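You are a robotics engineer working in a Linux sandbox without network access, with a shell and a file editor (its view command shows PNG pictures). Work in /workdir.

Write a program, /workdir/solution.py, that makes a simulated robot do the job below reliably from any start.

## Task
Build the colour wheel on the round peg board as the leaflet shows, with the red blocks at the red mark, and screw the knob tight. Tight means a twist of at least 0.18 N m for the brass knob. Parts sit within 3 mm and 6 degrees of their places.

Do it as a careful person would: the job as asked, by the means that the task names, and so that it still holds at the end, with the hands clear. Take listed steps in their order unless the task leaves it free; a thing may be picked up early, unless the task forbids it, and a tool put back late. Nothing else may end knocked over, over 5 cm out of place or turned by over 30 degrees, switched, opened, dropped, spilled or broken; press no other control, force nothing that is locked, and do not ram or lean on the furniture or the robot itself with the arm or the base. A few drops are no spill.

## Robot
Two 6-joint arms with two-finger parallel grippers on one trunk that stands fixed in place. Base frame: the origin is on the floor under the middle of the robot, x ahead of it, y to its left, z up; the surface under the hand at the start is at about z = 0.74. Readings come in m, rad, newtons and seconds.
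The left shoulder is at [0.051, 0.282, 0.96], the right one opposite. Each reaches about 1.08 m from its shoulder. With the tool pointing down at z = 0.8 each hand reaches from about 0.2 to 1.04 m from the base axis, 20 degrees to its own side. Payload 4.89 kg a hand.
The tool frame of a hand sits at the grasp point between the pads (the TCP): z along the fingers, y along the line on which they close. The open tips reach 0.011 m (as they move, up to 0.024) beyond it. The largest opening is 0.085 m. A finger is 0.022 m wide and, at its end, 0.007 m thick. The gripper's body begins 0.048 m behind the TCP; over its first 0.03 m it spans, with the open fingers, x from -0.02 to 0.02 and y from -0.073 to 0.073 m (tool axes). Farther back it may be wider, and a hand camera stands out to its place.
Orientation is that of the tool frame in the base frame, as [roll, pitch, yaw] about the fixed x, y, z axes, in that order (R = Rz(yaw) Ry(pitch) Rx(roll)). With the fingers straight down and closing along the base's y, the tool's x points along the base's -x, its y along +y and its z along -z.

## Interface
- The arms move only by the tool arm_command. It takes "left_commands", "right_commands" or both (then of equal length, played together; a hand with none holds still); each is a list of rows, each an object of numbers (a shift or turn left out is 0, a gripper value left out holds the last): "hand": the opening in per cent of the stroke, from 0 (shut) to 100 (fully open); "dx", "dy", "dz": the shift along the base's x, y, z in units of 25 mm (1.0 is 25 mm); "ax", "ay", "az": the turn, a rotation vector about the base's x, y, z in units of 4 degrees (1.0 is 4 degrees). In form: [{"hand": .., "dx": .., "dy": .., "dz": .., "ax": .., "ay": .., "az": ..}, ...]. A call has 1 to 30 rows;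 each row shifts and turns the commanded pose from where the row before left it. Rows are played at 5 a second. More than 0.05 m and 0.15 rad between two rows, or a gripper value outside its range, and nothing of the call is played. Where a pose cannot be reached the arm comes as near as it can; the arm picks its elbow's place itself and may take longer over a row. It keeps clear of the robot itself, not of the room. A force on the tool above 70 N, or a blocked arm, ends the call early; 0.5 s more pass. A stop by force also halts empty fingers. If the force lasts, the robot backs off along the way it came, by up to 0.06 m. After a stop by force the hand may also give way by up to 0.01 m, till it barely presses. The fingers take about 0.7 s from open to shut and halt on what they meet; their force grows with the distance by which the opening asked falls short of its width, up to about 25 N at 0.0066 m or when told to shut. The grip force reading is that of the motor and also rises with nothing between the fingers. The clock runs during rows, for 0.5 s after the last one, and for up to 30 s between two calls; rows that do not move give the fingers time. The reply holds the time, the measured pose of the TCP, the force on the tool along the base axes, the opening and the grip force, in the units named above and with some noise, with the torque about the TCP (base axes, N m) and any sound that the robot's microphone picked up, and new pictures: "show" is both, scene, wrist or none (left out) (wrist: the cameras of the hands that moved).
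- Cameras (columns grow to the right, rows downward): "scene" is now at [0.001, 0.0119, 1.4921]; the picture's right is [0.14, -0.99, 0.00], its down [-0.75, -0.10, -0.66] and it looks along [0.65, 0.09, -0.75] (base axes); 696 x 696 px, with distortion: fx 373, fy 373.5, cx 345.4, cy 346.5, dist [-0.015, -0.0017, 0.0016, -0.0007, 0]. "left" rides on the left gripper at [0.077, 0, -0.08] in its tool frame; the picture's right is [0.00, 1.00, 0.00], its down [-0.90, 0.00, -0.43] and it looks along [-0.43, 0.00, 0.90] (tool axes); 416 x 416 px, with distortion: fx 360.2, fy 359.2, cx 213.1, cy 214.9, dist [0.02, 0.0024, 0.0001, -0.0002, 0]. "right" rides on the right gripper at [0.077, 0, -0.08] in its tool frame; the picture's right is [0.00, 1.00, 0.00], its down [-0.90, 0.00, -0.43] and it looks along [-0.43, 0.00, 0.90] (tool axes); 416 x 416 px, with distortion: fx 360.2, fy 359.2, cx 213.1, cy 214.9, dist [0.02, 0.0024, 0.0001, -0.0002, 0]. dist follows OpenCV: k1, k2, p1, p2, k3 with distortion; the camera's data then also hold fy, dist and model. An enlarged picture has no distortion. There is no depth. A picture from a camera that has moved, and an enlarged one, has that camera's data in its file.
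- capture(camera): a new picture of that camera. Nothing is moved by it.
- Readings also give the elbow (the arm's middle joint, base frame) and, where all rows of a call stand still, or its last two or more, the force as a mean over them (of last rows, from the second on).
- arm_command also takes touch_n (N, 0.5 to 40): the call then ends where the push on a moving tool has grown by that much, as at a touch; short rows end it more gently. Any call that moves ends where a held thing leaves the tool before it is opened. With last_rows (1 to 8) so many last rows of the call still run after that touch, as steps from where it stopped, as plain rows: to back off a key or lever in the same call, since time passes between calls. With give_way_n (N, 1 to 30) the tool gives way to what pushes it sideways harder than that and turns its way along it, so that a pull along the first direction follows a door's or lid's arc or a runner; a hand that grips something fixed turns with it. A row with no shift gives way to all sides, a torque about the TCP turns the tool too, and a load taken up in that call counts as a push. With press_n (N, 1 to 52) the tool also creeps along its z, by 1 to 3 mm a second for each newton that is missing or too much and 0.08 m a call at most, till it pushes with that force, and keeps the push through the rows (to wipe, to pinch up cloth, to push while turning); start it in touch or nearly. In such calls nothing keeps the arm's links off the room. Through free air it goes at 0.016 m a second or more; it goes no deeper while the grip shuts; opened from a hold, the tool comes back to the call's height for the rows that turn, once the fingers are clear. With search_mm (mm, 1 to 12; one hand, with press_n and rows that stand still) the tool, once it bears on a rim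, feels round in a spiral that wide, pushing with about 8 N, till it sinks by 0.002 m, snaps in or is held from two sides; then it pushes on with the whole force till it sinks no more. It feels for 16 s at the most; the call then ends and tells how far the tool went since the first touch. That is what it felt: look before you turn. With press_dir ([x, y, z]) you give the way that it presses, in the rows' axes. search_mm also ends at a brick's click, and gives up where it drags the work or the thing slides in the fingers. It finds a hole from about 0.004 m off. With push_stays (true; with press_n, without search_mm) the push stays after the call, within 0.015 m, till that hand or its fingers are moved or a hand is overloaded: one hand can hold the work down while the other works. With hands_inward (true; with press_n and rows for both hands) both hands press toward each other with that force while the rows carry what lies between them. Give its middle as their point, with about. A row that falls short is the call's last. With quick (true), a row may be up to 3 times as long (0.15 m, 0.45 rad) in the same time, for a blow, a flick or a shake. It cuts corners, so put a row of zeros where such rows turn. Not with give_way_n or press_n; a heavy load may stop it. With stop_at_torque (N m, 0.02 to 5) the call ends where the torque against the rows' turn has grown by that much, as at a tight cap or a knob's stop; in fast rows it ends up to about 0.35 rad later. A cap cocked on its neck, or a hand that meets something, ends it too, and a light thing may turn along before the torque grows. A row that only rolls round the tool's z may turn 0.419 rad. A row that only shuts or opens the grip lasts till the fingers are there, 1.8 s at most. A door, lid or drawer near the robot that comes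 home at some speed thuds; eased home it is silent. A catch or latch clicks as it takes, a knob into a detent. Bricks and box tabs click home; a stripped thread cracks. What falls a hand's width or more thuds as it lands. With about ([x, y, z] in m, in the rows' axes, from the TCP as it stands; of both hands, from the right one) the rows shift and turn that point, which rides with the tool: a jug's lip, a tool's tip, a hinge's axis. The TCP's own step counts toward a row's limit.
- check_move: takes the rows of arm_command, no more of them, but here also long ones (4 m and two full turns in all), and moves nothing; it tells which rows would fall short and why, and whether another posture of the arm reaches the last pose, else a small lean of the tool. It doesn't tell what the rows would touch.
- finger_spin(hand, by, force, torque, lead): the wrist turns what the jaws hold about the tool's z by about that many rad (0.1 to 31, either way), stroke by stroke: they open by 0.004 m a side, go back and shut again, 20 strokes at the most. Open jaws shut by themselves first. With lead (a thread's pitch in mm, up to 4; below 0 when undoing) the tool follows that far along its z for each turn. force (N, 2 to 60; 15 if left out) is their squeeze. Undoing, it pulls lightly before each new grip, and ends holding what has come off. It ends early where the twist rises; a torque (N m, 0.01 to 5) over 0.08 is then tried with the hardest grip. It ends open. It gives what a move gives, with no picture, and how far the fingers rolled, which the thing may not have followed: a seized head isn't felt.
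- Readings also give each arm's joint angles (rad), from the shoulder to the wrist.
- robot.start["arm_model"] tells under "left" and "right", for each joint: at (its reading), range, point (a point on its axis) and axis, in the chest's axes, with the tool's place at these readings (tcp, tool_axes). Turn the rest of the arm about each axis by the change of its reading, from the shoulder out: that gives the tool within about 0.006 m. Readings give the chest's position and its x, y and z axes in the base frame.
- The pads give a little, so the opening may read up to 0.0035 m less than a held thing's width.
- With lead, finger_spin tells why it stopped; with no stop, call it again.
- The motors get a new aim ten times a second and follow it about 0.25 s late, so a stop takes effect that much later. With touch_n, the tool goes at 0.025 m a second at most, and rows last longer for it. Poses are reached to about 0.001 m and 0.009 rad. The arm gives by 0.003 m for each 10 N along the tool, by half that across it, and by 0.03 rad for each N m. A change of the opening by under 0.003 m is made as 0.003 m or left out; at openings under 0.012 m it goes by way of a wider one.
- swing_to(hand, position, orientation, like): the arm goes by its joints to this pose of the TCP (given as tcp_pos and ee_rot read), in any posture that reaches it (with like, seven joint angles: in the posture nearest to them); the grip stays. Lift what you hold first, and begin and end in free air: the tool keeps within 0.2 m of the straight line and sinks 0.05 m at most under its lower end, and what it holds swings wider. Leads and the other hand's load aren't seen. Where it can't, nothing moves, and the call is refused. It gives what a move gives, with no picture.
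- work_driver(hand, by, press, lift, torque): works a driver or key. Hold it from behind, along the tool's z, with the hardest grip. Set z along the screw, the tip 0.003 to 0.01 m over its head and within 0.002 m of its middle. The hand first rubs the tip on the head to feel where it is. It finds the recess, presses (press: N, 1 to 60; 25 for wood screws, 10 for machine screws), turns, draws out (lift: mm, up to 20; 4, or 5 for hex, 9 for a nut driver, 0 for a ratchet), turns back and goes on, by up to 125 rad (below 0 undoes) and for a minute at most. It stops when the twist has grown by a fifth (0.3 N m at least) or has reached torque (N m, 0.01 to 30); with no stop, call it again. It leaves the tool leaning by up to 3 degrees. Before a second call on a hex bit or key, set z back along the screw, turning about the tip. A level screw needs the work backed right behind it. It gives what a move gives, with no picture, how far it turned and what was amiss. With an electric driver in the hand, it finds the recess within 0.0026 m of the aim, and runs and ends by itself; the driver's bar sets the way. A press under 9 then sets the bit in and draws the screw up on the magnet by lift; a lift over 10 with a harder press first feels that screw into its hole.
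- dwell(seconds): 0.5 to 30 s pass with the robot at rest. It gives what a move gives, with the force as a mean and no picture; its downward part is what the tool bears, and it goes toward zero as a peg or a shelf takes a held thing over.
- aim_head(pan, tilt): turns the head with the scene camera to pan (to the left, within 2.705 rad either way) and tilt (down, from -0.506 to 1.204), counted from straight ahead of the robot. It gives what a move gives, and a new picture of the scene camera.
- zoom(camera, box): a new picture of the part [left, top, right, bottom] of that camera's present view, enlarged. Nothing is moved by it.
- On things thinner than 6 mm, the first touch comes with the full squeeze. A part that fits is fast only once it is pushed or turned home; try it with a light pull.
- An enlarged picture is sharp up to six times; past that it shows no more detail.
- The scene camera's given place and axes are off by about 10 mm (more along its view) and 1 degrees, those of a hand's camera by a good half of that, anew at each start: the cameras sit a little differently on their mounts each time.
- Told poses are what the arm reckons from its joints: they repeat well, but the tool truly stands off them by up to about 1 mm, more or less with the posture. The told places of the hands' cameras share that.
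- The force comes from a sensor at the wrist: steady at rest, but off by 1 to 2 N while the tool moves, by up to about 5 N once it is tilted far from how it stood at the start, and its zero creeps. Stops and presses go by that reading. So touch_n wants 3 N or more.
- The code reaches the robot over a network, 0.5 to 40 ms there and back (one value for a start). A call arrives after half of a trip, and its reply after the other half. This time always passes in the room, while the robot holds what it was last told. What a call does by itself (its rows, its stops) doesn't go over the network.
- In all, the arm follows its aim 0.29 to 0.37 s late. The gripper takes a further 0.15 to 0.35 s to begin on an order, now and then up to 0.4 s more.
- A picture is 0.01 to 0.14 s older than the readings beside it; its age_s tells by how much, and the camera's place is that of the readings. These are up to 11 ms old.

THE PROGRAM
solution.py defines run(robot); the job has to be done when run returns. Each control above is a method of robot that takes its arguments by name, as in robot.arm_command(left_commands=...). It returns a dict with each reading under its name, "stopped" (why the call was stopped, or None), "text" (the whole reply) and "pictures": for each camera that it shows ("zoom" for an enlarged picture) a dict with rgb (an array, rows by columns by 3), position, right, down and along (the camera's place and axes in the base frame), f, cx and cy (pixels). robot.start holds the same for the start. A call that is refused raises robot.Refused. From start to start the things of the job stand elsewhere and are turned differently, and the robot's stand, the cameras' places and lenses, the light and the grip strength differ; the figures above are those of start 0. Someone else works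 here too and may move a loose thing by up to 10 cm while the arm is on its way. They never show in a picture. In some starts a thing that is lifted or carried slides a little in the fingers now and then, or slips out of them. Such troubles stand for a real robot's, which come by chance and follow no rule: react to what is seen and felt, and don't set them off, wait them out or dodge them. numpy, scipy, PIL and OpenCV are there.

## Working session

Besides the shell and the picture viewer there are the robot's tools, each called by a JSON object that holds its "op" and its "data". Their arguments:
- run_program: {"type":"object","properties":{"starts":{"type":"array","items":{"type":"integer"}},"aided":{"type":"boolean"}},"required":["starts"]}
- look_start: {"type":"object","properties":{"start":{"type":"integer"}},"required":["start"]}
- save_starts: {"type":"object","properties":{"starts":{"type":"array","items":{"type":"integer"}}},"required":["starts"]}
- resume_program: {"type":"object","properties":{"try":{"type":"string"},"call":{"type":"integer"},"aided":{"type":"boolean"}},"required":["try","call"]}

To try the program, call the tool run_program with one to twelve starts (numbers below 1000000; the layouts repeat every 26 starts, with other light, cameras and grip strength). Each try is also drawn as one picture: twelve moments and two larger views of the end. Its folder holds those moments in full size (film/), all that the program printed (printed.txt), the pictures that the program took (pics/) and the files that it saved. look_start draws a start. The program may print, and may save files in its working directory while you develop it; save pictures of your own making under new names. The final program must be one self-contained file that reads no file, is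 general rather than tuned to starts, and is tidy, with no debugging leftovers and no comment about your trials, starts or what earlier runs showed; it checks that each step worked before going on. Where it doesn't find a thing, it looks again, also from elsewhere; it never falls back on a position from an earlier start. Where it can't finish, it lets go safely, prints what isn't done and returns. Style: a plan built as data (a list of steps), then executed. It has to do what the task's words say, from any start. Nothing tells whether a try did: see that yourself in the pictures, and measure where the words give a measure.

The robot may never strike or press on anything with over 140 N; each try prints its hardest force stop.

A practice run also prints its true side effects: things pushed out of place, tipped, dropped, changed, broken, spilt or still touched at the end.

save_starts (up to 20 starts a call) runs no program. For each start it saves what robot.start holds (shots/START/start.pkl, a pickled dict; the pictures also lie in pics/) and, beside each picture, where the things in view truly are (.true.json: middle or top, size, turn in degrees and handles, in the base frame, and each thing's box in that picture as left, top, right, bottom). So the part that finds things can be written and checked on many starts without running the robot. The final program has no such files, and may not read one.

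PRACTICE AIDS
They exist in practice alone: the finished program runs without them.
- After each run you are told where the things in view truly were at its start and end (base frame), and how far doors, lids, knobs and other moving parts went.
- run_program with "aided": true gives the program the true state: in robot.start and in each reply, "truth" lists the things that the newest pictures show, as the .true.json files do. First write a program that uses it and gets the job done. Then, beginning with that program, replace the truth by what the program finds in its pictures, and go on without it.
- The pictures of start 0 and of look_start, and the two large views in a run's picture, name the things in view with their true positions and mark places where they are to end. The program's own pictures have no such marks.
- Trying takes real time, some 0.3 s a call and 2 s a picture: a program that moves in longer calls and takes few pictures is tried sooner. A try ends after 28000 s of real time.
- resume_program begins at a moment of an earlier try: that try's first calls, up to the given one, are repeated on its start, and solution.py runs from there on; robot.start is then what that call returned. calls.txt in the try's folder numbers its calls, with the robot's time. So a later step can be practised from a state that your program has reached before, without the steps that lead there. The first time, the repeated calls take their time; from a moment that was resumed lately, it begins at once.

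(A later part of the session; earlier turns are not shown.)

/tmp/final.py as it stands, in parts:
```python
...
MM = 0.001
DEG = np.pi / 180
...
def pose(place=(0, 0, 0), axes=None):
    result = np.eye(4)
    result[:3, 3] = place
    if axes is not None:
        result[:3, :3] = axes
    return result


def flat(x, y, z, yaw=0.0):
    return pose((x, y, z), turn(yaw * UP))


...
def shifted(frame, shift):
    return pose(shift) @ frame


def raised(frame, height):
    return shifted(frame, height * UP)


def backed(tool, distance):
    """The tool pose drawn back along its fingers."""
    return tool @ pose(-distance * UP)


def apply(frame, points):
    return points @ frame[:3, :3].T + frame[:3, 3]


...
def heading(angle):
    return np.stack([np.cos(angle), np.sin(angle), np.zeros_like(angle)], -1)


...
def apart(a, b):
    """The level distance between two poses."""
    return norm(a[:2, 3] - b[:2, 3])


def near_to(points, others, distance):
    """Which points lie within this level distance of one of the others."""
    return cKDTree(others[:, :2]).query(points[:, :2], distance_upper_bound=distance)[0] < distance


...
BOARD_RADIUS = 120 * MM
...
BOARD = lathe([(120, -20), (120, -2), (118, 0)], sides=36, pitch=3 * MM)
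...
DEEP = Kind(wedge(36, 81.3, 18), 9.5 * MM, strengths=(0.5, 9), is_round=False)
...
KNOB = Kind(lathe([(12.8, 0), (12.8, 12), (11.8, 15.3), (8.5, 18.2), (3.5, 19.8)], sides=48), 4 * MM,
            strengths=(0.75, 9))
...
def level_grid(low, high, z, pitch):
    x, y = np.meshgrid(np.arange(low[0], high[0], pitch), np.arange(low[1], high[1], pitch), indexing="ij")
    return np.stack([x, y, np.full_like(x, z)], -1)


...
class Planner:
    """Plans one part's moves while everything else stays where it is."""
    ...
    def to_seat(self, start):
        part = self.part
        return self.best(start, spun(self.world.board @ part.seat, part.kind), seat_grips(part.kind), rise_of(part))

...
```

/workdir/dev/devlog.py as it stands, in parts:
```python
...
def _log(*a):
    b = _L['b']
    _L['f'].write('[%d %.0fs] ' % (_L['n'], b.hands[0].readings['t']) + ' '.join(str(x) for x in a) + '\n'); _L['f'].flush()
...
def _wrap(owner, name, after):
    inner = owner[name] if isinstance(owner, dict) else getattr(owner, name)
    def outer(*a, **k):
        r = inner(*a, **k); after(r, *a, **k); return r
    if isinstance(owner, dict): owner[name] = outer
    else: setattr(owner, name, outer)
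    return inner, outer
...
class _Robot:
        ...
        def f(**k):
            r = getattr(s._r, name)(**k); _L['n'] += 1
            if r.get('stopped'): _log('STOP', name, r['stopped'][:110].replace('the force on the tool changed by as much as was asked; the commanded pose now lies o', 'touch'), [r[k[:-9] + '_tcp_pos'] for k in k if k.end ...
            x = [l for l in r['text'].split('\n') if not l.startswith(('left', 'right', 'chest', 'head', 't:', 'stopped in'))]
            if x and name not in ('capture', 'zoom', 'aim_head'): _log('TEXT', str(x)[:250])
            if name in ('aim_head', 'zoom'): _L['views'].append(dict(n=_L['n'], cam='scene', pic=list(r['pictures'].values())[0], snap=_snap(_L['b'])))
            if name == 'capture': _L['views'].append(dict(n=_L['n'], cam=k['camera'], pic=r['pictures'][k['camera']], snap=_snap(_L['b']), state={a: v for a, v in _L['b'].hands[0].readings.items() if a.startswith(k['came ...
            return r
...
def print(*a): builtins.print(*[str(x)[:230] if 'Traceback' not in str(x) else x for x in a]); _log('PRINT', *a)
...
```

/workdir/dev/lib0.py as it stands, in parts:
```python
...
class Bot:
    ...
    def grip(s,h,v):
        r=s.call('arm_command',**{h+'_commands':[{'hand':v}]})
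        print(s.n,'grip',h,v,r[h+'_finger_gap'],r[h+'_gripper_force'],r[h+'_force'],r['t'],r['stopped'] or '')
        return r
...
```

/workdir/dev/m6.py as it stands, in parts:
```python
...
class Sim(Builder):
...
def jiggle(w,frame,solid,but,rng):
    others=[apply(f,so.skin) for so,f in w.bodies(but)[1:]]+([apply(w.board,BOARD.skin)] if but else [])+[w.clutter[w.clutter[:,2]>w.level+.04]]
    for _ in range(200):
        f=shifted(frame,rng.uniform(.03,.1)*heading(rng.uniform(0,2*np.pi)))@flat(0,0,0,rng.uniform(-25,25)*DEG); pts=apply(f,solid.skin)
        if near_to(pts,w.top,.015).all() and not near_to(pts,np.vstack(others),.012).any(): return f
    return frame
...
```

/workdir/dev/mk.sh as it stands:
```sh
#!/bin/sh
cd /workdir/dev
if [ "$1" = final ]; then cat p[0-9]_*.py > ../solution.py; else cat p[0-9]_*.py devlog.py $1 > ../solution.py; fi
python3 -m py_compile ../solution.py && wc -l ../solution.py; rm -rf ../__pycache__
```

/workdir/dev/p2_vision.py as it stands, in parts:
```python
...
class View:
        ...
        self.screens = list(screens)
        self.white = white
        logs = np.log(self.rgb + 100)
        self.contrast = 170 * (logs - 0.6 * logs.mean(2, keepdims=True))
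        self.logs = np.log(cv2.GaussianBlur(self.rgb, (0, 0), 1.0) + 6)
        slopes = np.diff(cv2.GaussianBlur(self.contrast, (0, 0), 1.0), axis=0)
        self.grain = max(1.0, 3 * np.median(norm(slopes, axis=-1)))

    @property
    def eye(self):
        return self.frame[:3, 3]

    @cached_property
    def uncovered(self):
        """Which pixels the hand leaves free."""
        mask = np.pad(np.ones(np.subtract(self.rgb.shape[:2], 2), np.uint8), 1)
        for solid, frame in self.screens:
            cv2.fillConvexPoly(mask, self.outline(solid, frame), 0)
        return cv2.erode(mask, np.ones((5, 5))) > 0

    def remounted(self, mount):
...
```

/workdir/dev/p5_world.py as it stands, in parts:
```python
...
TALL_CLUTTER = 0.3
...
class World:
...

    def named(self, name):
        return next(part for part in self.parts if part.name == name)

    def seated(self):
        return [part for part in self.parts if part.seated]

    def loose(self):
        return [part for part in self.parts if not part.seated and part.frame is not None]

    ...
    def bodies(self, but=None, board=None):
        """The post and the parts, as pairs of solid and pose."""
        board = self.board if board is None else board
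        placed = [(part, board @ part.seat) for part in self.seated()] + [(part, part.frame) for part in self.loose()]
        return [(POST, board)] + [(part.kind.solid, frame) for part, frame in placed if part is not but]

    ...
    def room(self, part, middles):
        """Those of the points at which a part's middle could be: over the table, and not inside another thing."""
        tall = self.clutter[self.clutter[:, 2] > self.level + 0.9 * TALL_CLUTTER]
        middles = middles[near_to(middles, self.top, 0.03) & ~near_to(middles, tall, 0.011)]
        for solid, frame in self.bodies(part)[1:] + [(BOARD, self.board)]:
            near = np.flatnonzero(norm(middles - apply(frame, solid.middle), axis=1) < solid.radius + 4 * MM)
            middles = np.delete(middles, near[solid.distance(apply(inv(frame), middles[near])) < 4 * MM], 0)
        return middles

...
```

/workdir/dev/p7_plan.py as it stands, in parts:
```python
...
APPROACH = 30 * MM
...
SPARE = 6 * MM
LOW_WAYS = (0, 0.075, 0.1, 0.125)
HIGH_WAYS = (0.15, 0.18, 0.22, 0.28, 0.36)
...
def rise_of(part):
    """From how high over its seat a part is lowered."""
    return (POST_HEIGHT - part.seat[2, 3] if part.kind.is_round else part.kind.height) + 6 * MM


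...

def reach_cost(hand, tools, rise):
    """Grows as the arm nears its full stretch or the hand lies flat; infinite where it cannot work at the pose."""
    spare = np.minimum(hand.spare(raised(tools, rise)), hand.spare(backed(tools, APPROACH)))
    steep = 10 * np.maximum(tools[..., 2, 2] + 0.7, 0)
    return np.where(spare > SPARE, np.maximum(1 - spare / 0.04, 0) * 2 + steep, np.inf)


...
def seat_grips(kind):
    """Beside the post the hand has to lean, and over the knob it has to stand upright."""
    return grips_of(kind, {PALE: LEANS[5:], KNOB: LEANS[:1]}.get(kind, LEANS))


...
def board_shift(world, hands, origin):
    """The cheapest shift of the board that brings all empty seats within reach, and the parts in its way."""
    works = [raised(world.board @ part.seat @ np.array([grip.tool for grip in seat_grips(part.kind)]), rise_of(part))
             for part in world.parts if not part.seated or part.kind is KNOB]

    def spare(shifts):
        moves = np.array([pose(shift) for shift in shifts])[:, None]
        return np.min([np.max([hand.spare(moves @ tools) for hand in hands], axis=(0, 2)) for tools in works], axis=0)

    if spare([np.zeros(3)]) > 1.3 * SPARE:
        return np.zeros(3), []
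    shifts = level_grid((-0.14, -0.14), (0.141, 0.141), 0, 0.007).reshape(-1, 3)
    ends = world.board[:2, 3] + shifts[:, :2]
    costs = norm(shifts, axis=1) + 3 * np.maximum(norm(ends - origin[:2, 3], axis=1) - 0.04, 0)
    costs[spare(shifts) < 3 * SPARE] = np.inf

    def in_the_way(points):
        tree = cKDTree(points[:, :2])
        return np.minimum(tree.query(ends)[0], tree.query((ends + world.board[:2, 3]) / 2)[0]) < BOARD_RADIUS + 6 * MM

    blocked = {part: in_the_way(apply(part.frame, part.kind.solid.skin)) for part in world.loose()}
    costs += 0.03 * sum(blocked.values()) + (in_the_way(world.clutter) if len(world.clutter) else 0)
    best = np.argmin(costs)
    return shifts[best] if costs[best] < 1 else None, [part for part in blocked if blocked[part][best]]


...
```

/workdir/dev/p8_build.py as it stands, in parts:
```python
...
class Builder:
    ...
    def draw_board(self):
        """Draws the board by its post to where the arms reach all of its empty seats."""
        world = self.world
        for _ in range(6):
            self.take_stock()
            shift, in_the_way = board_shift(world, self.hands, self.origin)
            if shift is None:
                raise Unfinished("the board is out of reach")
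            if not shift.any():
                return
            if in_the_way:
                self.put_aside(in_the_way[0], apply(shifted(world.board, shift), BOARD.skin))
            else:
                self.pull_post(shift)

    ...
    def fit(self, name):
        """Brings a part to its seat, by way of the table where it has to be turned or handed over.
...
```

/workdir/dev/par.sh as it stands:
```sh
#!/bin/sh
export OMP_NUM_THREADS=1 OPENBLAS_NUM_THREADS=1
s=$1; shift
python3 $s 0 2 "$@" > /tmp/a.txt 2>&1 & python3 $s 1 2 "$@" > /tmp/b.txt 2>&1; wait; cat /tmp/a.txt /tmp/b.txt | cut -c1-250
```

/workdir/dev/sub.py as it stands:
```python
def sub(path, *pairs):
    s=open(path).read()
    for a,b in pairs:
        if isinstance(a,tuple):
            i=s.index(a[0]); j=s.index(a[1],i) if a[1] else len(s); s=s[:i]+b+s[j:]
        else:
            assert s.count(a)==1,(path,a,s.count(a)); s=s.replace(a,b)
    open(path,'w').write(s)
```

```bash
cd /workdir/dev && cat > m8.py <<'E'
from m6 import *
for lay in sorted(ws):
    b=Sim(lay); w=b.world; sh,_=board_shift(w,b.hands,w.board)
    sp=[max(np.minimum(h.spare(raised(t,rise_of(p))),h.spare(backed(t,APPROACH))).max() for h in b.hands for t in [w.board@p.seat@np.array([g.tool for g in seat_grips(p.kind)])]) for p in w.parts]
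    if min(sp)<0.025: print(lay,w.board[:2,3]*1e3,sh*1e3,'%.1f'%(min(sp)*1e3),w.parts[np.argmin(sp)].name)
E
python3 m8.py; python3 - <<'E'
from sub import sub
sub('p7_plan.py',
('''def reach_cost(hand, tools, rise):
    """Grows as the arm nears its full stretch or the hand lies flat; infinite where it cannot work at the pose."""
    spare = np.minimum(hand.spare(raised(tools, rise)), hand.spare(backed(tools, APPROACH)))
''','''def spare_at_work(hand, tools, rise):
    """The reach that the arm has to spare on its way down to these poses and back from them."""
    return np.minimum(hand.spare(raised(tools, rise)), hand.spare(backed(tools, APPROACH)))


def reach_cost(hand, tools, rise):
    """Grows as the arm nears its full stretch or the hand lies flat; infinite where it cannot work at the pose."""
    spare = spare_at_work(hand, tools, rise)
'''),
(('''    works = [raised(world.board @ part.seat''','''    shifts = level_grid((-0.14, -0.14)'''),
'''    works = [(world.board @ part.seat @ np.array([grip.tool for grip in seat_grips(part.kind)]), rise_of(part))
             for part in world.parts if not part.seated]

    def spare(shifts):
        moves = np.array([pose(shift) for shift in shifts])[:, None]
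        return np.min([np.max([spare_at_work(hand, moves @ tools, rise) for hand in hands], axis=(0, 2))
                       for tools, rise in works], axis=0)

    post_is_covered = any(part.kind is KNOB for part in world.seated())
    if post_is_covered or spare([np.zeros(3)]) > 1.4 * SPARE:
        return np.zeros(3), []
'''),
('costs[spare(shifts) < 3 * SPARE] = np.inf','costs[spare(shifts) < 2.5 * SPARE] = np.inf'))
E
echo new; python3 m8.py; sed -n '/^def board_shift/,/^def to_post/p' p7_plan.py
```

```text
3 [907.59 129.07] [-35.   0.   0.] -12.8 deep teal block
4 [877.9   63.86] [0. 0. 0.] 9.3 deep teal block
5 [862.45  45.99] [0. 0. 0.] 21.4 deep red block
6 [857.21   8.1 ] [0. 0. 0.] 10.5 brass knob
13 [851.17 130.76] [0. 0. 0.] 17.7 deep teal block
14 [879.87  70.91] [0. 0. 0.] 8.8 deep teal block
15 [916.11  31.63] [-49.  21.   0.] -34.4 deep teal block
17 [876.1   30.24] [-21.   0.   0.] -2.2 deep purple block
20 [918.37 115.13] [-28.   0.   0.] -7.7 deep teal block
new
3 [907.59 129.07] [-28.   0.   0.] -12.8 deep teal block
4 [877.9   63.86] [0. 0. 0.] 9.3 deep teal block
5 [862.45  45.99] [0. 0. 0.] 21.4 deep red block
6 [857.21   8.1 ] [0. 0. 0.] 10.5 brass knob
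13 [851.17 130.76] [0. 0. 0.] 17.7 deep teal block
14 [879.87  70.91] [0. 0. 0.] 8.8 deep teal block
15 [916.11  31.63] [-49.   7.   0.] -34.4 deep teal block
17 [876.1   30.24] [-21.   0.   0.] -2.2 deep purple block
20 [918.37 115.13] [-21.  14.   0.] -7.7 deep teal block
def board_shift(world, hands, origin):
    """The cheapest shift of the board that brings all empty seats within reach, and the parts in its way."""
    works = [(world.board @ part.seat @ np.array([grip.tool for grip in seat_grips(part.kind)]), rise_of(part))
             for part in world.parts if not part.seated]

    def spare(shifts):
        moves = np.array([pose(shift) for shift in shifts])[:, None]
        return np.min([np.max([spare_at_work(hand, moves @ tools, rise) for hand in hands], axis=(0, 2))
                       for tools, rise in works], axis=0)

    post_is_covered = any(part.kind is KNOB for part in world.seated())
    if post_is_covered or spare([np.zeros(3)]) > 1.4 * SPARE:
        return np.zeros(3), []
    shifts = level_grid((-0.14, -0.14), (0.141, 0.141), 0, 0.007).reshape(-1, 3)
    ends = world.board[:2, 3] + shifts[:, :2]
    costs = norm(shifts, axis=1) + 3 * np.maximum(norm(ends - origin[:2, 3], axis=1) - 0.04, 0)
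    costs[spare(shifts) < 2.5 * SPARE] = np.inf

    def in_the_way(points):
        tree = cKDTree(points[:, :2])
        return np.minimum(tree.query(ends)[0], tree.query((ends + world.board[:2, 3]) / 2)[0]) < BOARD_RADIUS + 6 * MM

    blocked = {part: in_the_way(apply(part.frame, part.kind.solid.skin)) for part in world.loose()}
    costs += 0.03 * sum(blocked.values()) + (in_the_way(world.clutter) if len(world.clutter) else 0)
    best = np.argmin(costs)
    return shifts[best] if costs[best] < 1 else None, [part for part in blocked if blocked[part][best]]


def to_post(world, hands, shift):
```

```bash
cd /workdir/dev && cat > m9.py <<'E'
"""planning only: the board is moved by someone else and drifts a little as it is built on"""
from m6 import *
k,n=int(sys.argv[1]),int(sys.argv[2]); c=0
for lay in sorted(ws)[k::n]:
    for seed in range(int(sys.argv[3]),int(sys.argv[4])):
        b=Sim(lay); w=b.world; rng=np.random.default_rng(lay*100+seed); c+=1
        w.board=o=jiggle(w,w.board,BOARD,None,rng); b.origin=o
        try:
            for p in w.parts:
                b.fit(p.name); w.board=shifted(w.board,rng.normal(0,.4*MM,3)*(1,1,0))
            b.fit(p.name); assert Planner(w,b.hands,p).to_seat(w.board@p.seat),'screw'
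            if apart(o,w.board)>.05: print(lay,seed,'pulled %.0f from'%(1e3*apart(o,w.board)),o[:2,3]*1e3)
        except (Mishap,Unfinished,AssertionError) as e: print(lay,seed,e,w.board[:2,3]*1e3,flush=True)
print('done',c)
E
time timeout 570 ./par.sh m9.py 3 13
cat > x_pull.py <<'E'


# the board is drawn a little at several moments of the build, and the planner refuses one part once
_X = set()
_bs = board_shift
def board_shift(world, hands, origin):
    n = len(world.seated())
    if n in (4, 12, 17, 19) and n not in _X:
        _X.add(n); _log('INJECT pull', n); builtins.print('inject pull', n); return np.array([-0.007, 0, 0]), []
    return _bs(world, hands, origin)
def _refusing(name):
    inner = getattr(Planner, name)
    def outer(s, *a, **k): return None if len(s.world.seated()) == 2 and 'refused' not in _X else inner(s, *a, **k)
    setattr(Planner, name, outer)
for _name in ('to_seat', 'to_handy_spot', 'to_open_spot'): _refusing(_name)
_wrap(Part, 'lose', lambda r, p, f: p.name == 'deep yellow block' and _X.add('refused'))
E
./mk.sh x_pull.py
```

```text
2128 ../solution.py
real	9m30.019s
user	0m0.003s
sys	0m0.004s
```

```bash
pgrep -af m9.py; cat /tmp/a.txt /tmp/b.txt | cut -c1-200
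```

```text
0 12 pulled 52 from [897.8 164.1]
21 5 the deep teal block cannot be brought to its seat [838.    69.22]
1 12 the deep teal block cannot be brought to its seat [880.15 188.94]
```

```bash
cd /workdir/dev && cat > m10.py <<'E'
from m6 import *
gap=lambda w:1e3*(norm(w.clutter[:,:2]-w.board[:2,3],axis=1).min()-BOARD_RADIUS)
gapt=lambda w:1e3*(norm(w.clutter[w.clutter[:,2]>w.level+.1][:,:2]-w.board[:2,3],axis=1).min()-BOARD_RADIUS)
k,n=int(sys.argv[1]),int(sys.argv[2])
print({lay:(round(gap(Sim(lay).world)),round(gapt(Sim(lay).world))) for lay in sorted(ws)[k::n]})
rows=[]
for lay in sorted(ws)[k::n]:
    for seed in range(60):
        b=Sim(lay); w=b.world; rng=np.random.default_rng(lay*100+seed)
        w.board=shifted(w.board,rng.uniform(.03,.1)*heading(rng.uniform(-1.5,1.5)))@flat(0,0,0,rng.uniform(-25,25)*DEG)
        if not 0<gapt(w)<60: continue
        for p in w.parts: p.frame=None
        sh,_=board_shift(w,b.hands,w.board)
        if sh is None: rows.append((gap(w),gapt(w),'noshift')); continue
        w.board=shifted(w.board,sh); bad=''
        for p in w.parts:
            if not Planner(w,b.hands,p).to_seat(None): bad=p.name; break
            p.seated=True
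        rows.append((gap(w),gapt(w),bad))
print(len(rows),np.histogram([r[1] for r in rows],range(0,70,10))[0])
for r in sorted(rows,key=lambda r:r[1]):
    if r[2]: print('%.0f/%.0f %s'%(r[0],r[1],r[2][:9]))
E
time timeout 550 ./par.sh m10.py | tr '\n' ';'
```

```text
real	9m10.006s
user	0m0.005s
sys	0m0.002s
```

```bash
cd /workdir/dev && cat /tmp/a.txt /tmp/b.txt; pgrep -af 'm10|m9'; python3 - <<'E'
from m6 import *
t=time.time(); b=Sim(3); w=b.world; print(time.time()-t); t=time.time(); print(board_shift(w,b.hands,w.board),time.time()-t); t=time.time()
for p in w.parts: p.frame=None
for p in w.parts: Planner(w,b.hands,p).to_seat(None); p.seated=True
print(time.time()-t)
E
```

```text
0.05443596839904785
(array([-0.03,  0.  ,  0.  ]), []) 3.6747448444366455
1.2279422283172607
```

```bash
cd /workdir/dev && sed -i 's/range(60)/range(22)/' m10.py && time ./par.sh m10.py | tr '\n' ';'
```

```text
Still running in the background as job /tmp/bash_jobs.1000/e13c72f71cb2 (pid 9150).
```

```bash
cat /tmp/bash_jobs.1000/e13c72f71cb2/stdout
```

```text
{0: (62, 62), 2: (56, 59), 4: (52, 67), 6: (56, 58), 8: (84, 86), 10: (100, 100), 12: (143, 143), 14: (65, 65), 17: (45, 54), 19: (80, 87), 21: (41, 41), 24: (71, 71)};167 [ 4 10 11 25 37 40];0/4 deep teal;4/4 deep teal;1/5 deep teal;-10/5 deep teal;1/13 deep teal;16/16 deep teal;18/18 deep teal;15/19 deep teal;5/19 deep teal;10/20 deep teal;24/24 deep teal;20/35 deep teal;36/36 deep teal;{1: (60, 63), 3: (54, 54), 5: (48, 53), 7: (66, 66), 9: (81, 81), 11: (110, 124), 13: (49, 63), 15: (42, 42), 18: (41, 41), 20: (44, 49), 23: (54, 68), 25: (69, 69)};162 [ 6  6 12 28 46 30];-5/0 deep teal;2/2 deep gree;4/4 deep gree;7/7 deep gree;9/9 deep teal;4/17 deep red ;6/17 deep teal;6/17 deep teal;9/20 deep teal;25/25 deep teal;12/27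 deep teal;13/28 deep teal;20/35 deep teal;30/35 deep teal;41/41 deep teal;
```

```bash
cd /workdir/dev && python3 - <<'E'
from sub import sub
sub('p5_world.py',
('''    def named(self, name):''','''    @property
    def tall_clutter(self):
        return self.clutter[self.clutter[:, 2] > self.level + 0.9 * TALL_CLUTTER]

    def named(self, name):'''),
('''        tall = self.clutter[self.clutter[:, 2] > self.level + 0.9 * TALL_CLUTTER]
        middles = middles[near_to(middles, self.top, 0.03) & ~near_to(middles, tall, 0.011)]
''','''        middles = middles[near_to(middles, self.top, 0.03) & ~near_to(middles, self.tall_clutter, 0.011)]
'''))
sub('p7_plan.py',
('''LOW_WAYS = ''','''LEEWAY = 50 * MM    # the room that a hand at the outer ring wants between the board and tall clutter
LOW_WAYS = '''),
('''    """The cheapest shift of the board that brings all empty seats within reach, and the parts in its way."""''',
'''    """The cheapest shift of the board that lets the hands get at all empty seats, and the parts in its way."""'''),
(('''    post_is_covered = any(''','''    costs[spare(shifts) < 2.5'''),
'''    def cramping(middles):
        room = cKDTree(world.tall_clutter[:, :2]).query(middles)[0] - BOARD_RADIUS
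        return np.maximum(LEEWAY - room, 0) * any(part.kind is DEEP for part in world.loose())

    post_is_covered = any(part.kind is KNOB for part in world.seated())
    if post_is_covered or (spare([np.zeros(3)]) > 1.4 * SPARE and cramping(world.board[:2, 3]) < LEEWAY / 4):
        return np.zeros(3), []
    shifts = level_grid((-0.14, -0.14), (0.141, 0.141), 0, 0.007).reshape(-1, 3).round(3)
    ends = world.board[:2, 3] + shifts[:, :2]
    costs = norm(shifts, axis=1) + 3 * cramping(ends) + 3 * np.maximum(norm(ends - origin[:2, 3], axis=1) - 0.04, 0)
'''))
sub('p8_build.py',('''"""Draws the board by its post to where the arms reach all of its empty seats."""''','''"""Draws the board by its post to where the hands can get at all of its empty seats."""'''))
E
awk 'length>120 {print FILENAME": "FNR}' p[0-9]_*.py
cat > m11.py <<'E'
"""planning only: the board is moved close to the leaflet"""
from m6 import *
k,n=int(sys.argv[1]),int(sys.argv[2]); c=0
room=lambda w,f:1e3*(norm(w.tall_clutter[:,:2]-f[:2,3],axis=1).min()-BOARD_RADIUS)
for lay in sorted(ws)[k::n]:
    for seed in range(2):
        b=Sim(lay); w=b.world; rng=np.random.default_rng(lay*100+seed); pts=np.vstack([apply(f,so.skin) for so,f in w.bodies()[1:]])
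        for _ in range(500):
            o=shifted(w.board,rng.uniform(.03,.1)*heading(rng.uniform(-1.5,1.5)))@flat(0,0,0,rng.uniform(-25,25)*DEG)
            if 0<room(w,o)<(20,37)[seed] and norm(pts[:,:2]-o[:2,3],axis=1).min()>.125: break
        else: continue
        w.board=b.origin=o; c+=1
        try:
            for p in w.parts: b.fit(p.name)
            b.fit(p.name); assert Planner(w,b.hands,p).to_seat(w.board@p.seat),'screw'
            print('%.0f>%.0f by %.0f;'%(room(w,o),room(w,w.board),1e3*apart(o,w.board)),flush=True)
        except (Mishap,Unfinished,AssertionError) as e: print('FAIL',lay,seed,e,w.board[:2,3]*1e3,room(w,w.board),flush=True)
print('done',c)
E
python3 m8.py; time ./par.sh m11.py | tr '\n' ' '
```

```text
3 [907.59 129.07] [-28.   0.   0.] -12.8 deep teal block
4 [877.9   63.86] [0. 0. 0.] 9.3 deep teal block
5 [862.45  45.99] [0. 0. 0.] 21.4 deep red block
6 [857.21   8.1 ] [0. 0. 0.] 10.5 brass knob
13 [851.17 130.76] [0. 0. 0.] 17.7 deep teal block
14 [879.87  70.91] [0. 0. 0.] 8.8 deep teal block
15 [916.11  31.63] [-49.   7.   0.] -34.4 deep teal block
17 [876.1   30.24] [-21.   0.   0.] -2.2 deep purple block
20 [918.37 115.13] [-21.  14.   0.] -7.7 deep teal block
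13>55 by 43; 29>50 by 21; 18>53 by 35; 19>54 by 35; 17>66 by 56; 35>56 by 25; 3>52 by 53; 12>47 by 35; 9>58 by 50; 32>56 by 25; 16>51 by 35; 19>60 by 42; 11>81 by 70; 26>61 by 36; 4>60 by 60; 5>75 by 71; 16>51 by 35; 7>49 by 42; 5>46 by 42; 4>46 by 42; 14>49 by 35; 19>49 by 31; done 22 7>49 by 42; 35>49 by 14; 13>83 by 77; 16>97 by 85; 6>48 by 43; 4>53 by 49; 11>46 by 35; 36>50 by 14; 11>48 by 38; 21>49 by 29; 32>53 by 21; 4>46 by 42; 8>64 by 56; 17>89 by 73; 13>88 by 75; 16>51 by 35; 14>50 by 36; 8>89 by 82; 14>109 by 95; 16>51 by 35; 11>56 by 49; 6>46 by 42; 9>51 by 42; done 23 
real	2m43.263s
user	4m45.666s
sys	0m16.595s
```

```bash
cd /workdir/dev && ./mk.sh x_pull.py
```

```text
2136 ../solution.py
```

{"op": "run_program", "data": {"starts": [21,18,6,15]}}

```text
start 21: the program ran to its end; ended at 1008 s after 533 calls; force stops 0; side effects: none; picture: runs/041_start21/film.png
truly, at the start (base frame, m): round peg board middle [0.814, 0.1, 0.79], turned -91.0 degrees; deep red block middle [0.679, 0.351, 0.749], turned -94.0 degrees; deep orange block middle [0.761, 0.296, 0.749], turned -73.0 degrees; deep yellow block middle [1.082, 0.411, 0.749], turned 14.0 degrees; deep green block middle [0.868, 0.327, 0.749], turned -51.0 degrees; deep teal block middle [0.933, 0.477, 0.749], turned -72.0 degrees; deep blue block middle [0.661, 0.502, 0.749], turned -86.0 degrees; deep purple block middle [0.788, 0.484, 0.749], turned -82.0 degrees; deep pink block middle [1.005, 0.313, 0.749], turned 105.0 degrees; pale red block middle [0.904, -0.185, 0.755], turned 126.0 degrees; pale orange block middle [0.934, -0.074, 0.755], turned 176.0 degrees; pale yellow block middle [0.616, -0.177, 0.755], turned -95.0 degrees; pale green block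 middle [0.733, -0.198, 0.755], turned -53.0 degrees; pale teal block middle [0.716, -0.105, 0.755], turned -124.0 degrees; pale blue block middle [0.653, 0.015, 0.755], turned 94.0 degrees; pale purple block middle [0.858, -0.077, 0.755], turned -171.0 degrees
truly, at the end (base frame, m): round peg board middle [0.794, 0.105, 0.79], turned -90.0 degrees; deep red block middle [0.712, 0.104, 0.769], turned 91.0 degrees; deep orange block middle [0.736, 0.047, 0.769], turned 136.0 degrees; deep yellow block middle [0.795, 0.023, 0.769], turned -179.0 degrees; deep green block middle [0.852, 0.048, 0.769], turned -134.0 degrees; deep teal block middle [0.876, 0.106, 0.769], turned -90.0 degrees; deep blue block middle [0.851, 0.163, 0.769], turned -45.0 degrees; deep purple block middle [0.793, 0.187, 0.769], turned 0.0 degrees; deep pink block middle [0.735, 0.162, 0.769], turned 46.0 degrees; pale red block middle [0.748, 0.105, 0.775], turned 91.0 degrees; pale orange block middle [0.761, 0.072, 0.775], turned 135.0 degrees; pale yellow block middle [0.794, 0.059, 0.775], turned -180.0 degrees; pale green block middle [0.827, 0.073, 0.775], turned -135.0 degrees; pale teal block middle [0.84, 0.105, 0.775], turned -90.0 degrees; pale blue block middle [0.827, 0.138, 0.775], turned -45.0 degrees; pale purple block middle [0.794, 0.151, 0.775], turned 0.0 degrees
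fit the deep yellow block: no hand can get at the deep yellow block
inject pull 4
fit the deep purple block: the fingers did not get round the deep purple block
fit the pale red block: stopped in row 5 (left hand): the held thing left the tool; the commanded pose is now the measured one
inject pull 12
inject pull 17
inject pull 19
The brass knob took a twist of 0.26 N m.
The wheel is built and the knob is tight.
cpu 64 s, robot 1008 s, 533 calls

start 18: the program ran to its end; ended at 929 s after 498 calls; force stops 0; side effects: none; picture: runs/041_start18/film.png
truly, at the start (base frame, m): round peg board middle [0.83, 0.07, 0.79], turned -90.0 degrees; deep red block middle [0.657, 0.276, 0.749], turned -13.0 degrees; deep orange block middle [0.775, 0.248, 0.749], turned 87.0 degrees; deep yellow block middle [1.051, 0.436, 0.749], turned -109.0 degrees; deep green block middle [0.832, 0.277, 0.749], turned -92.0 degrees; deep teal block middle [0.909, 0.376, 0.749], turned -57.0 degrees; deep blue block middle [0.684, 0.384, 0.749], turned -72.0 degrees; deep purple block middle [0.794, 0.406, 0.749], turned -67.0 degrees; deep pink block middle [0.917, 0.24, 0.749], turned -157.0 degrees; pale red block middle [1.065, -0.158, 0.755], turned -98.0 degrees; pale orange block middle [0.966, -0.124, 0.755], turned 141.0 degrees; pale yellow block middle [0.668, -0.216, 0.755], turned -154.0 degrees; pale green block middle [0.849, -0.265, 0.755], turned 163.0 degrees; pale teal block middle [0.746, -0.103, 0.755], turned -64.0 degrees; pale blue block middle [0.766, -0.193, 0.755], turned -60.0 degrees; pale purple block middle [0.897, -0.095, 0.755], turned -73.0 degrees
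truly, at the end (base frame, m): round peg board middle [0.806, 0.072, 0.79], turned -88.0 degrees; deep red block middle [0.725, 0.07, 0.769], turned 92.0 degrees; deep orange block middle [0.75, 0.013, 0.769], turned 137.0 degrees; deep yellow block middle [0.809, -0.009, 0.769], turned -178.0 degrees; deep green block middle [0.866, 0.016, 0.769], turned -133.0 degrees; deep teal block middle [0.888, 0.075, 0.769], turned -89.0 degrees; deep blue block middle [0.863, 0.132, 0.769], turned -44.0 degrees; deep purple block middle [0.804, 0.154, 0.769], turned 1.0 degrees; deep pink block middle [0.747, 0.129, 0.769], turned 46.0 degrees; pale red block middle [0.76, 0.071, 0.775], turned 92.0 degrees; pale orange block middle [0.775, 0.039, 0.775], turned 137.0 degrees; pale yellow block middle [0.807, 0.026, 0.775], turned -179.0 degrees; pale green block middle [0.84, 0.04, 0.775], turned -134.0 degrees; pale teal block middle [0.853, 0.074, 0.775], turned -89.0 degrees; pale blue block middle [0.838, 0.106, 0.775], turned -43.0 degrees; pale purple block middle [0.805, 0.118, 0.775], turned 1.0 degrees
fit the deep yellow block: no hand can get at the deep yellow block
fit the deep green block: the fingers did not get round the deep green block
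inject pull 4
fit the pale red block: the pale red block has slid in the fingers
inject pull 12
fit the pale purple block: stopped in row 6 (left hand): the held thing left the tool; the commanded pose is now the measured one
inject pull 17
inject pull 19
The brass knob took a twist of 0.29 N m.
The wheel is built and the knob is tight.
cpu 59 s, robot 929 s, 498 calls

start 6: the program ran to its end; ended at 864 s after 460 calls; force stops 0; side effects: none; picture: runs/041_start6/film.png
truly, at the start (base frame, m): round peg board middle [0.858, 0.008, 0.79], turned -94.0 degrees; deep red block middle [0.65, 0.062, 0.749], turned -121.0 degrees; deep orange block middle [0.714, 0.204, 0.749], turned -50.0 degrees; deep yellow block middle [0.955, 0.327, 0.749], turned 171.0 degrees; deep green block middle [0.826, 0.241, 0.749], turned 162.0 degrees; deep teal block middle [0.838, 0.352, 0.749], turned -75.0 degrees; deep blue block middle [0.641, 0.311, 0.749], turned 60.0 degrees; deep purple block middle [0.757, 0.368, 0.749], turned 97.0 degrees; deep pink block middle [0.919, 0.235, 0.749], turned 97.0 degrees; pale red block middle [0.927, -0.237, 0.755], turned 154.0 degrees; pale orange block middle [0.937, -0.169, 0.755], turned -83.0 degrees; pale yellow block middle [0.69, -0.377, 0.755], turned -37.0 degrees; pale green block middle [0.751, -0.29, 0.755], turned -20.0 degrees; pale teal block middle [0.718, -0.211, 0.755], turned -37.0 degrees; pale blue block middle [0.66, -0.087, 0.755], turned 73.0 degrees; pale purple block middle [0.801, -0.168, 0.755], turned -85.0 degrees
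truly, at the end (base frame, m): round peg board middle [0.836, 0.01, 0.79], turned -94.0 degrees; deep red block middle [0.755, 0.016, 0.769], turned 86.0 degrees; deep orange block middle [0.774, -0.043, 0.769], turned 131.0 degrees; deep yellow block middle [0.83, -0.072, 0.769], turned 176.0 degrees; deep green block middle [0.89, -0.052, 0.769], turned -139.0 degrees; deep teal block middle [0.918, 0.004, 0.769], turned -94.0 degrees; deep blue block middle [0.898, 0.064, 0.769], turned -49.0 degrees; deep purple block middle [0.842, 0.092, 0.769], turned -5.0 degrees; deep pink block middle [0.783, 0.072, 0.769], turned 41.0 degrees; pale red block middle [0.791, 0.014, 0.775], turned 86.0 degrees; pale orange block middle [0.801, -0.02, 0.775], turned 131.0 degrees; pale yellow block middle [0.833, -0.036, 0.775], turned 176.0 degrees; pale green block middle [0.867, -0.025, 0.775], turned -139.0 degrees; pale teal block middle [0.882, 0.007, 0.775], turned -94.0 degrees; pale blue block middle [0.871, 0.041, 0.775], turned -49.0 degrees; pale purple block middle [0.839, 0.056, 0.775], turned -4.0 degrees
fit the deep orange block: the fingers did not get round the deep orange block
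fit the deep yellow block: no hand can get at the deep yellow block
inject pull 4
inject pull 12
inject pull 17
inject pull 19
The brass knob took a twist of 0.33 N m.
The wheel is built and the knob is tight.
cpu 51 s, robot 864 s, 460 calls

start 15: the program ran to its end; ended at 1015 s after 536 calls; force stops 0; side effects: none; picture: runs/041_start15/film.png
truly, at the start (base frame, m): round peg board middle [0.83, 0.02, 0.79], turned -90.0 degrees; deep red block middle [0.637, 0.259, 0.749], turned 177.0 degrees; deep orange block middle [0.744, 0.238, 0.749], turned -107.0 degrees; deep yellow block middle [0.963, 0.31, 0.749], turned -67.0 degrees; deep green block middle [0.852, 0.239, 0.749], turned -103.0 degrees; deep teal block middle [0.866, 0.34, 0.749], turned 178.0 degrees; deep blue block middle [0.674, 0.361, 0.749], turned -114.0 degrees; deep purple block middle [0.777, 0.354, 0.749], turned -106.0 degrees; deep pink block middle [0.964, 0.203, 0.749], turned 31.0 degrees; pale red block middle [0.905, -0.23, 0.755], turned 3.0 degrees; pale orange block middle [0.89, -0.147, 0.755], turned -140.0 degrees; pale yellow block middle [0.703, -0.25, 0.755], turned -135.0 degrees; pale green block middle [0.769, -0.243, 0.755], turned 101.0 degrees; pale teal block middle [0.742, -0.143, 0.755], turned 71.0 degrees; pale blue block middle [0.656, -0.086, 0.755], turned 60.0 degrees; pale purple block middle [0.818, -0.158, 0.755], turned -118.0 degrees
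truly, at the end (base frame, m): round peg board middle [0.81, 0.02, 0.79], turned -89.0 degrees; deep red block middle [0.728, 0.019, 0.769], turned 91.0 degrees; deep orange block middle [0.753, -0.039, 0.769], turned 136.0 degrees; deep yellow block middle [0.812, -0.062, 0.769], turned -179.0 degrees; deep green block middle [0.87, -0.036, 0.769], turned -134.0 degrees; deep teal block middle [0.892, 0.021, 0.769], turned -89.0 degrees; deep blue block middle [0.867, 0.079, 0.769], turned -45.0 degrees; deep purple block middle [0.809, 0.102, 0.769], turned 1.0 degrees; deep pink block middle [0.751, 0.077, 0.769], turned 46.0 degrees; pale red block middle [0.764, 0.019, 0.775], turned 91.0 degrees; pale orange block middle [0.778, -0.013, 0.775], turned 136.0 degrees; pale yellow block middle [0.811, -0.026, 0.775], turned -179.0 degrees; pale green block middle [0.843, -0.012, 0.775], turned -134.0 degrees; pale teal block middle [0.857, 0.021, 0.775], turned -89.0 degrees; pale blue block middle [0.842, 0.053, 0.775], turned -44.0 degrees; pale purple block middle [0.809, 0.066, 0.775], turned 1.0 degrees
fit the deep orange block: stopped in row 5 (left hand): the held thing left the tool; the commanded pose is now the measured one
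fit the deep yellow block: no hand can get at the deep yellow block
fit the deep yellow block: stopped in row 6 (left hand): the held thing left the tool; the commanded pose is now the measured one
inject pull 4
inject pull 12
fit the pale blue block: the pale blue block does not go in
fit the black hub: stopped in row 5 (right hand): the held thing left the tool; the commanded pose is now the measured one
inject pull 17
inject pull 19
The brass knob took a twist of 0.27 N m.
The wheel is built and the knob is tight.
cpu 65 s, robot 1015 s, 536 calls
```

```bash
cd /workdir/dev && rm -rf /tmp/charts && ./mk.sh final && cp ../solution.py old/final_v2.py && awk 'length>120' ../solution.py; grep -n -i -E 'open\(|pickle|truth|debug|inject|start [0-9]|sleep' ../solution.py; diff old/final_v1.py ../solution.py | grep '^>'
```

```text
2018 ../solution.py
>     @property
>     def tall_clutter(self):
>         return self.clutter[self.clutter[:, 2] > self.level + 0.9 * TALL_CLUTTER]
> 
>         middles = middles[near_to(middles, self.top, 0.03) & ~near_to(middles, self.tall_clutter, 0.011)]
>         free, outline = self.bare_pixels(view)
>         table = cv2.erode(cv2.fillConvexPoly(0 * free, outline, 1), np.ones((9, 9)))
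>         """The pixels that show the kit or the grey table around the board, and the table's outline.
> 
>         A part at the table's edge shows beyond it, so the kit does not count toward the outline.
>         """
>         covered = cv2.dilate(known, np.ones((11, 11))) > 0
>         regions = ndimage.label(ndimage.binary_opening(free, np.ones((3, 3))) | covered)[0]
>         joined = np.isin(regions, seeds[seeds > 0]).astype(np.uint8)
>         outline = cv2.convexHull(cv2.findNonZero(joined * ~covered))
>         return cv2.morphologyEx(joined, cv2.MORPH_CLOSE, np.ones((9, 9))), outline
> LEEWAY = 50 * MM    # the room that a hand at the outer ring wants between the board and tall clutter
> def spare_at_work(hand, tools, rise):
>     """The reach that the arm has to spare on its way down to these poses and back from them."""
>     return np.minimum(hand.spare(raised(tools, rise)), hand.spare(backed(tools, APPROACH)))
> 
> 
>     spare = spare_at_work(hand, tools, rise)
>     """The cheapest shift of the board that lets the hands get at all empty seats, and the parts in its way."""
>     works = [(world.board @ part.seat @ np.array([grip.tool for grip in seat_grips(part.kind)]), rise_of(part))
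>              for part in world.parts if not part.seated]
>         return np.min([np.max([spare_at_work(hand, moves @ tools, rise) for hand in hands], axis=(0, 2))
>                        for tools, rise in works], axis=0)
> 
>     def cramping(middles):
>         room = cKDTree(world.tall_clutter[:, :2]).query(middles)[0] - BOARD_RADIUS
>         return np.maximum(LEEWAY - room, 0) * any(part.kind is DEEP for part in world.loose())
>     post_is_covered = any(part.kind is KNOB for part in world.seated())
>     if post_is_covered or (spare([np.zeros(3)]) > 1.4 * SPARE and cramping(world.board[:2, 3]) < LEEWAY / 4):
>     shifts = level_grid((-0.14, -0.14), (0.141, 0.141), 0, 0.007).reshape(-1, 3).round(3)
>     costs = norm(shifts, axis=1) + 3 * cramping(ends) + 3 * np.maximum(norm(ends - origin[:2, 3], axis=1) - 0.04, 0)
>     costs[spare(shifts) < 2.5 * SPARE] = np.inf
>         """Draws the board by its post to where the hands can get at all of its empty seats."""
>         """Takes a part to a better spot.
> 
>         Where no hand can get at it, a neighbour goes first; failing that, table and part are looked at anew.
>         """
>         self.chart_table()
>         part.lose(part.frame)
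>         raise Mishap(f"no hand can get at the {part.name}")
```

```bash
cd /workdir; cmp solution.py dev/old/final_v2.py && echo same; wc -l solution.py; python3 -c "import ast;ast.parse(open('solution.py').read());print('ok')"
```

```text
same
2018 solution.py
ok
```

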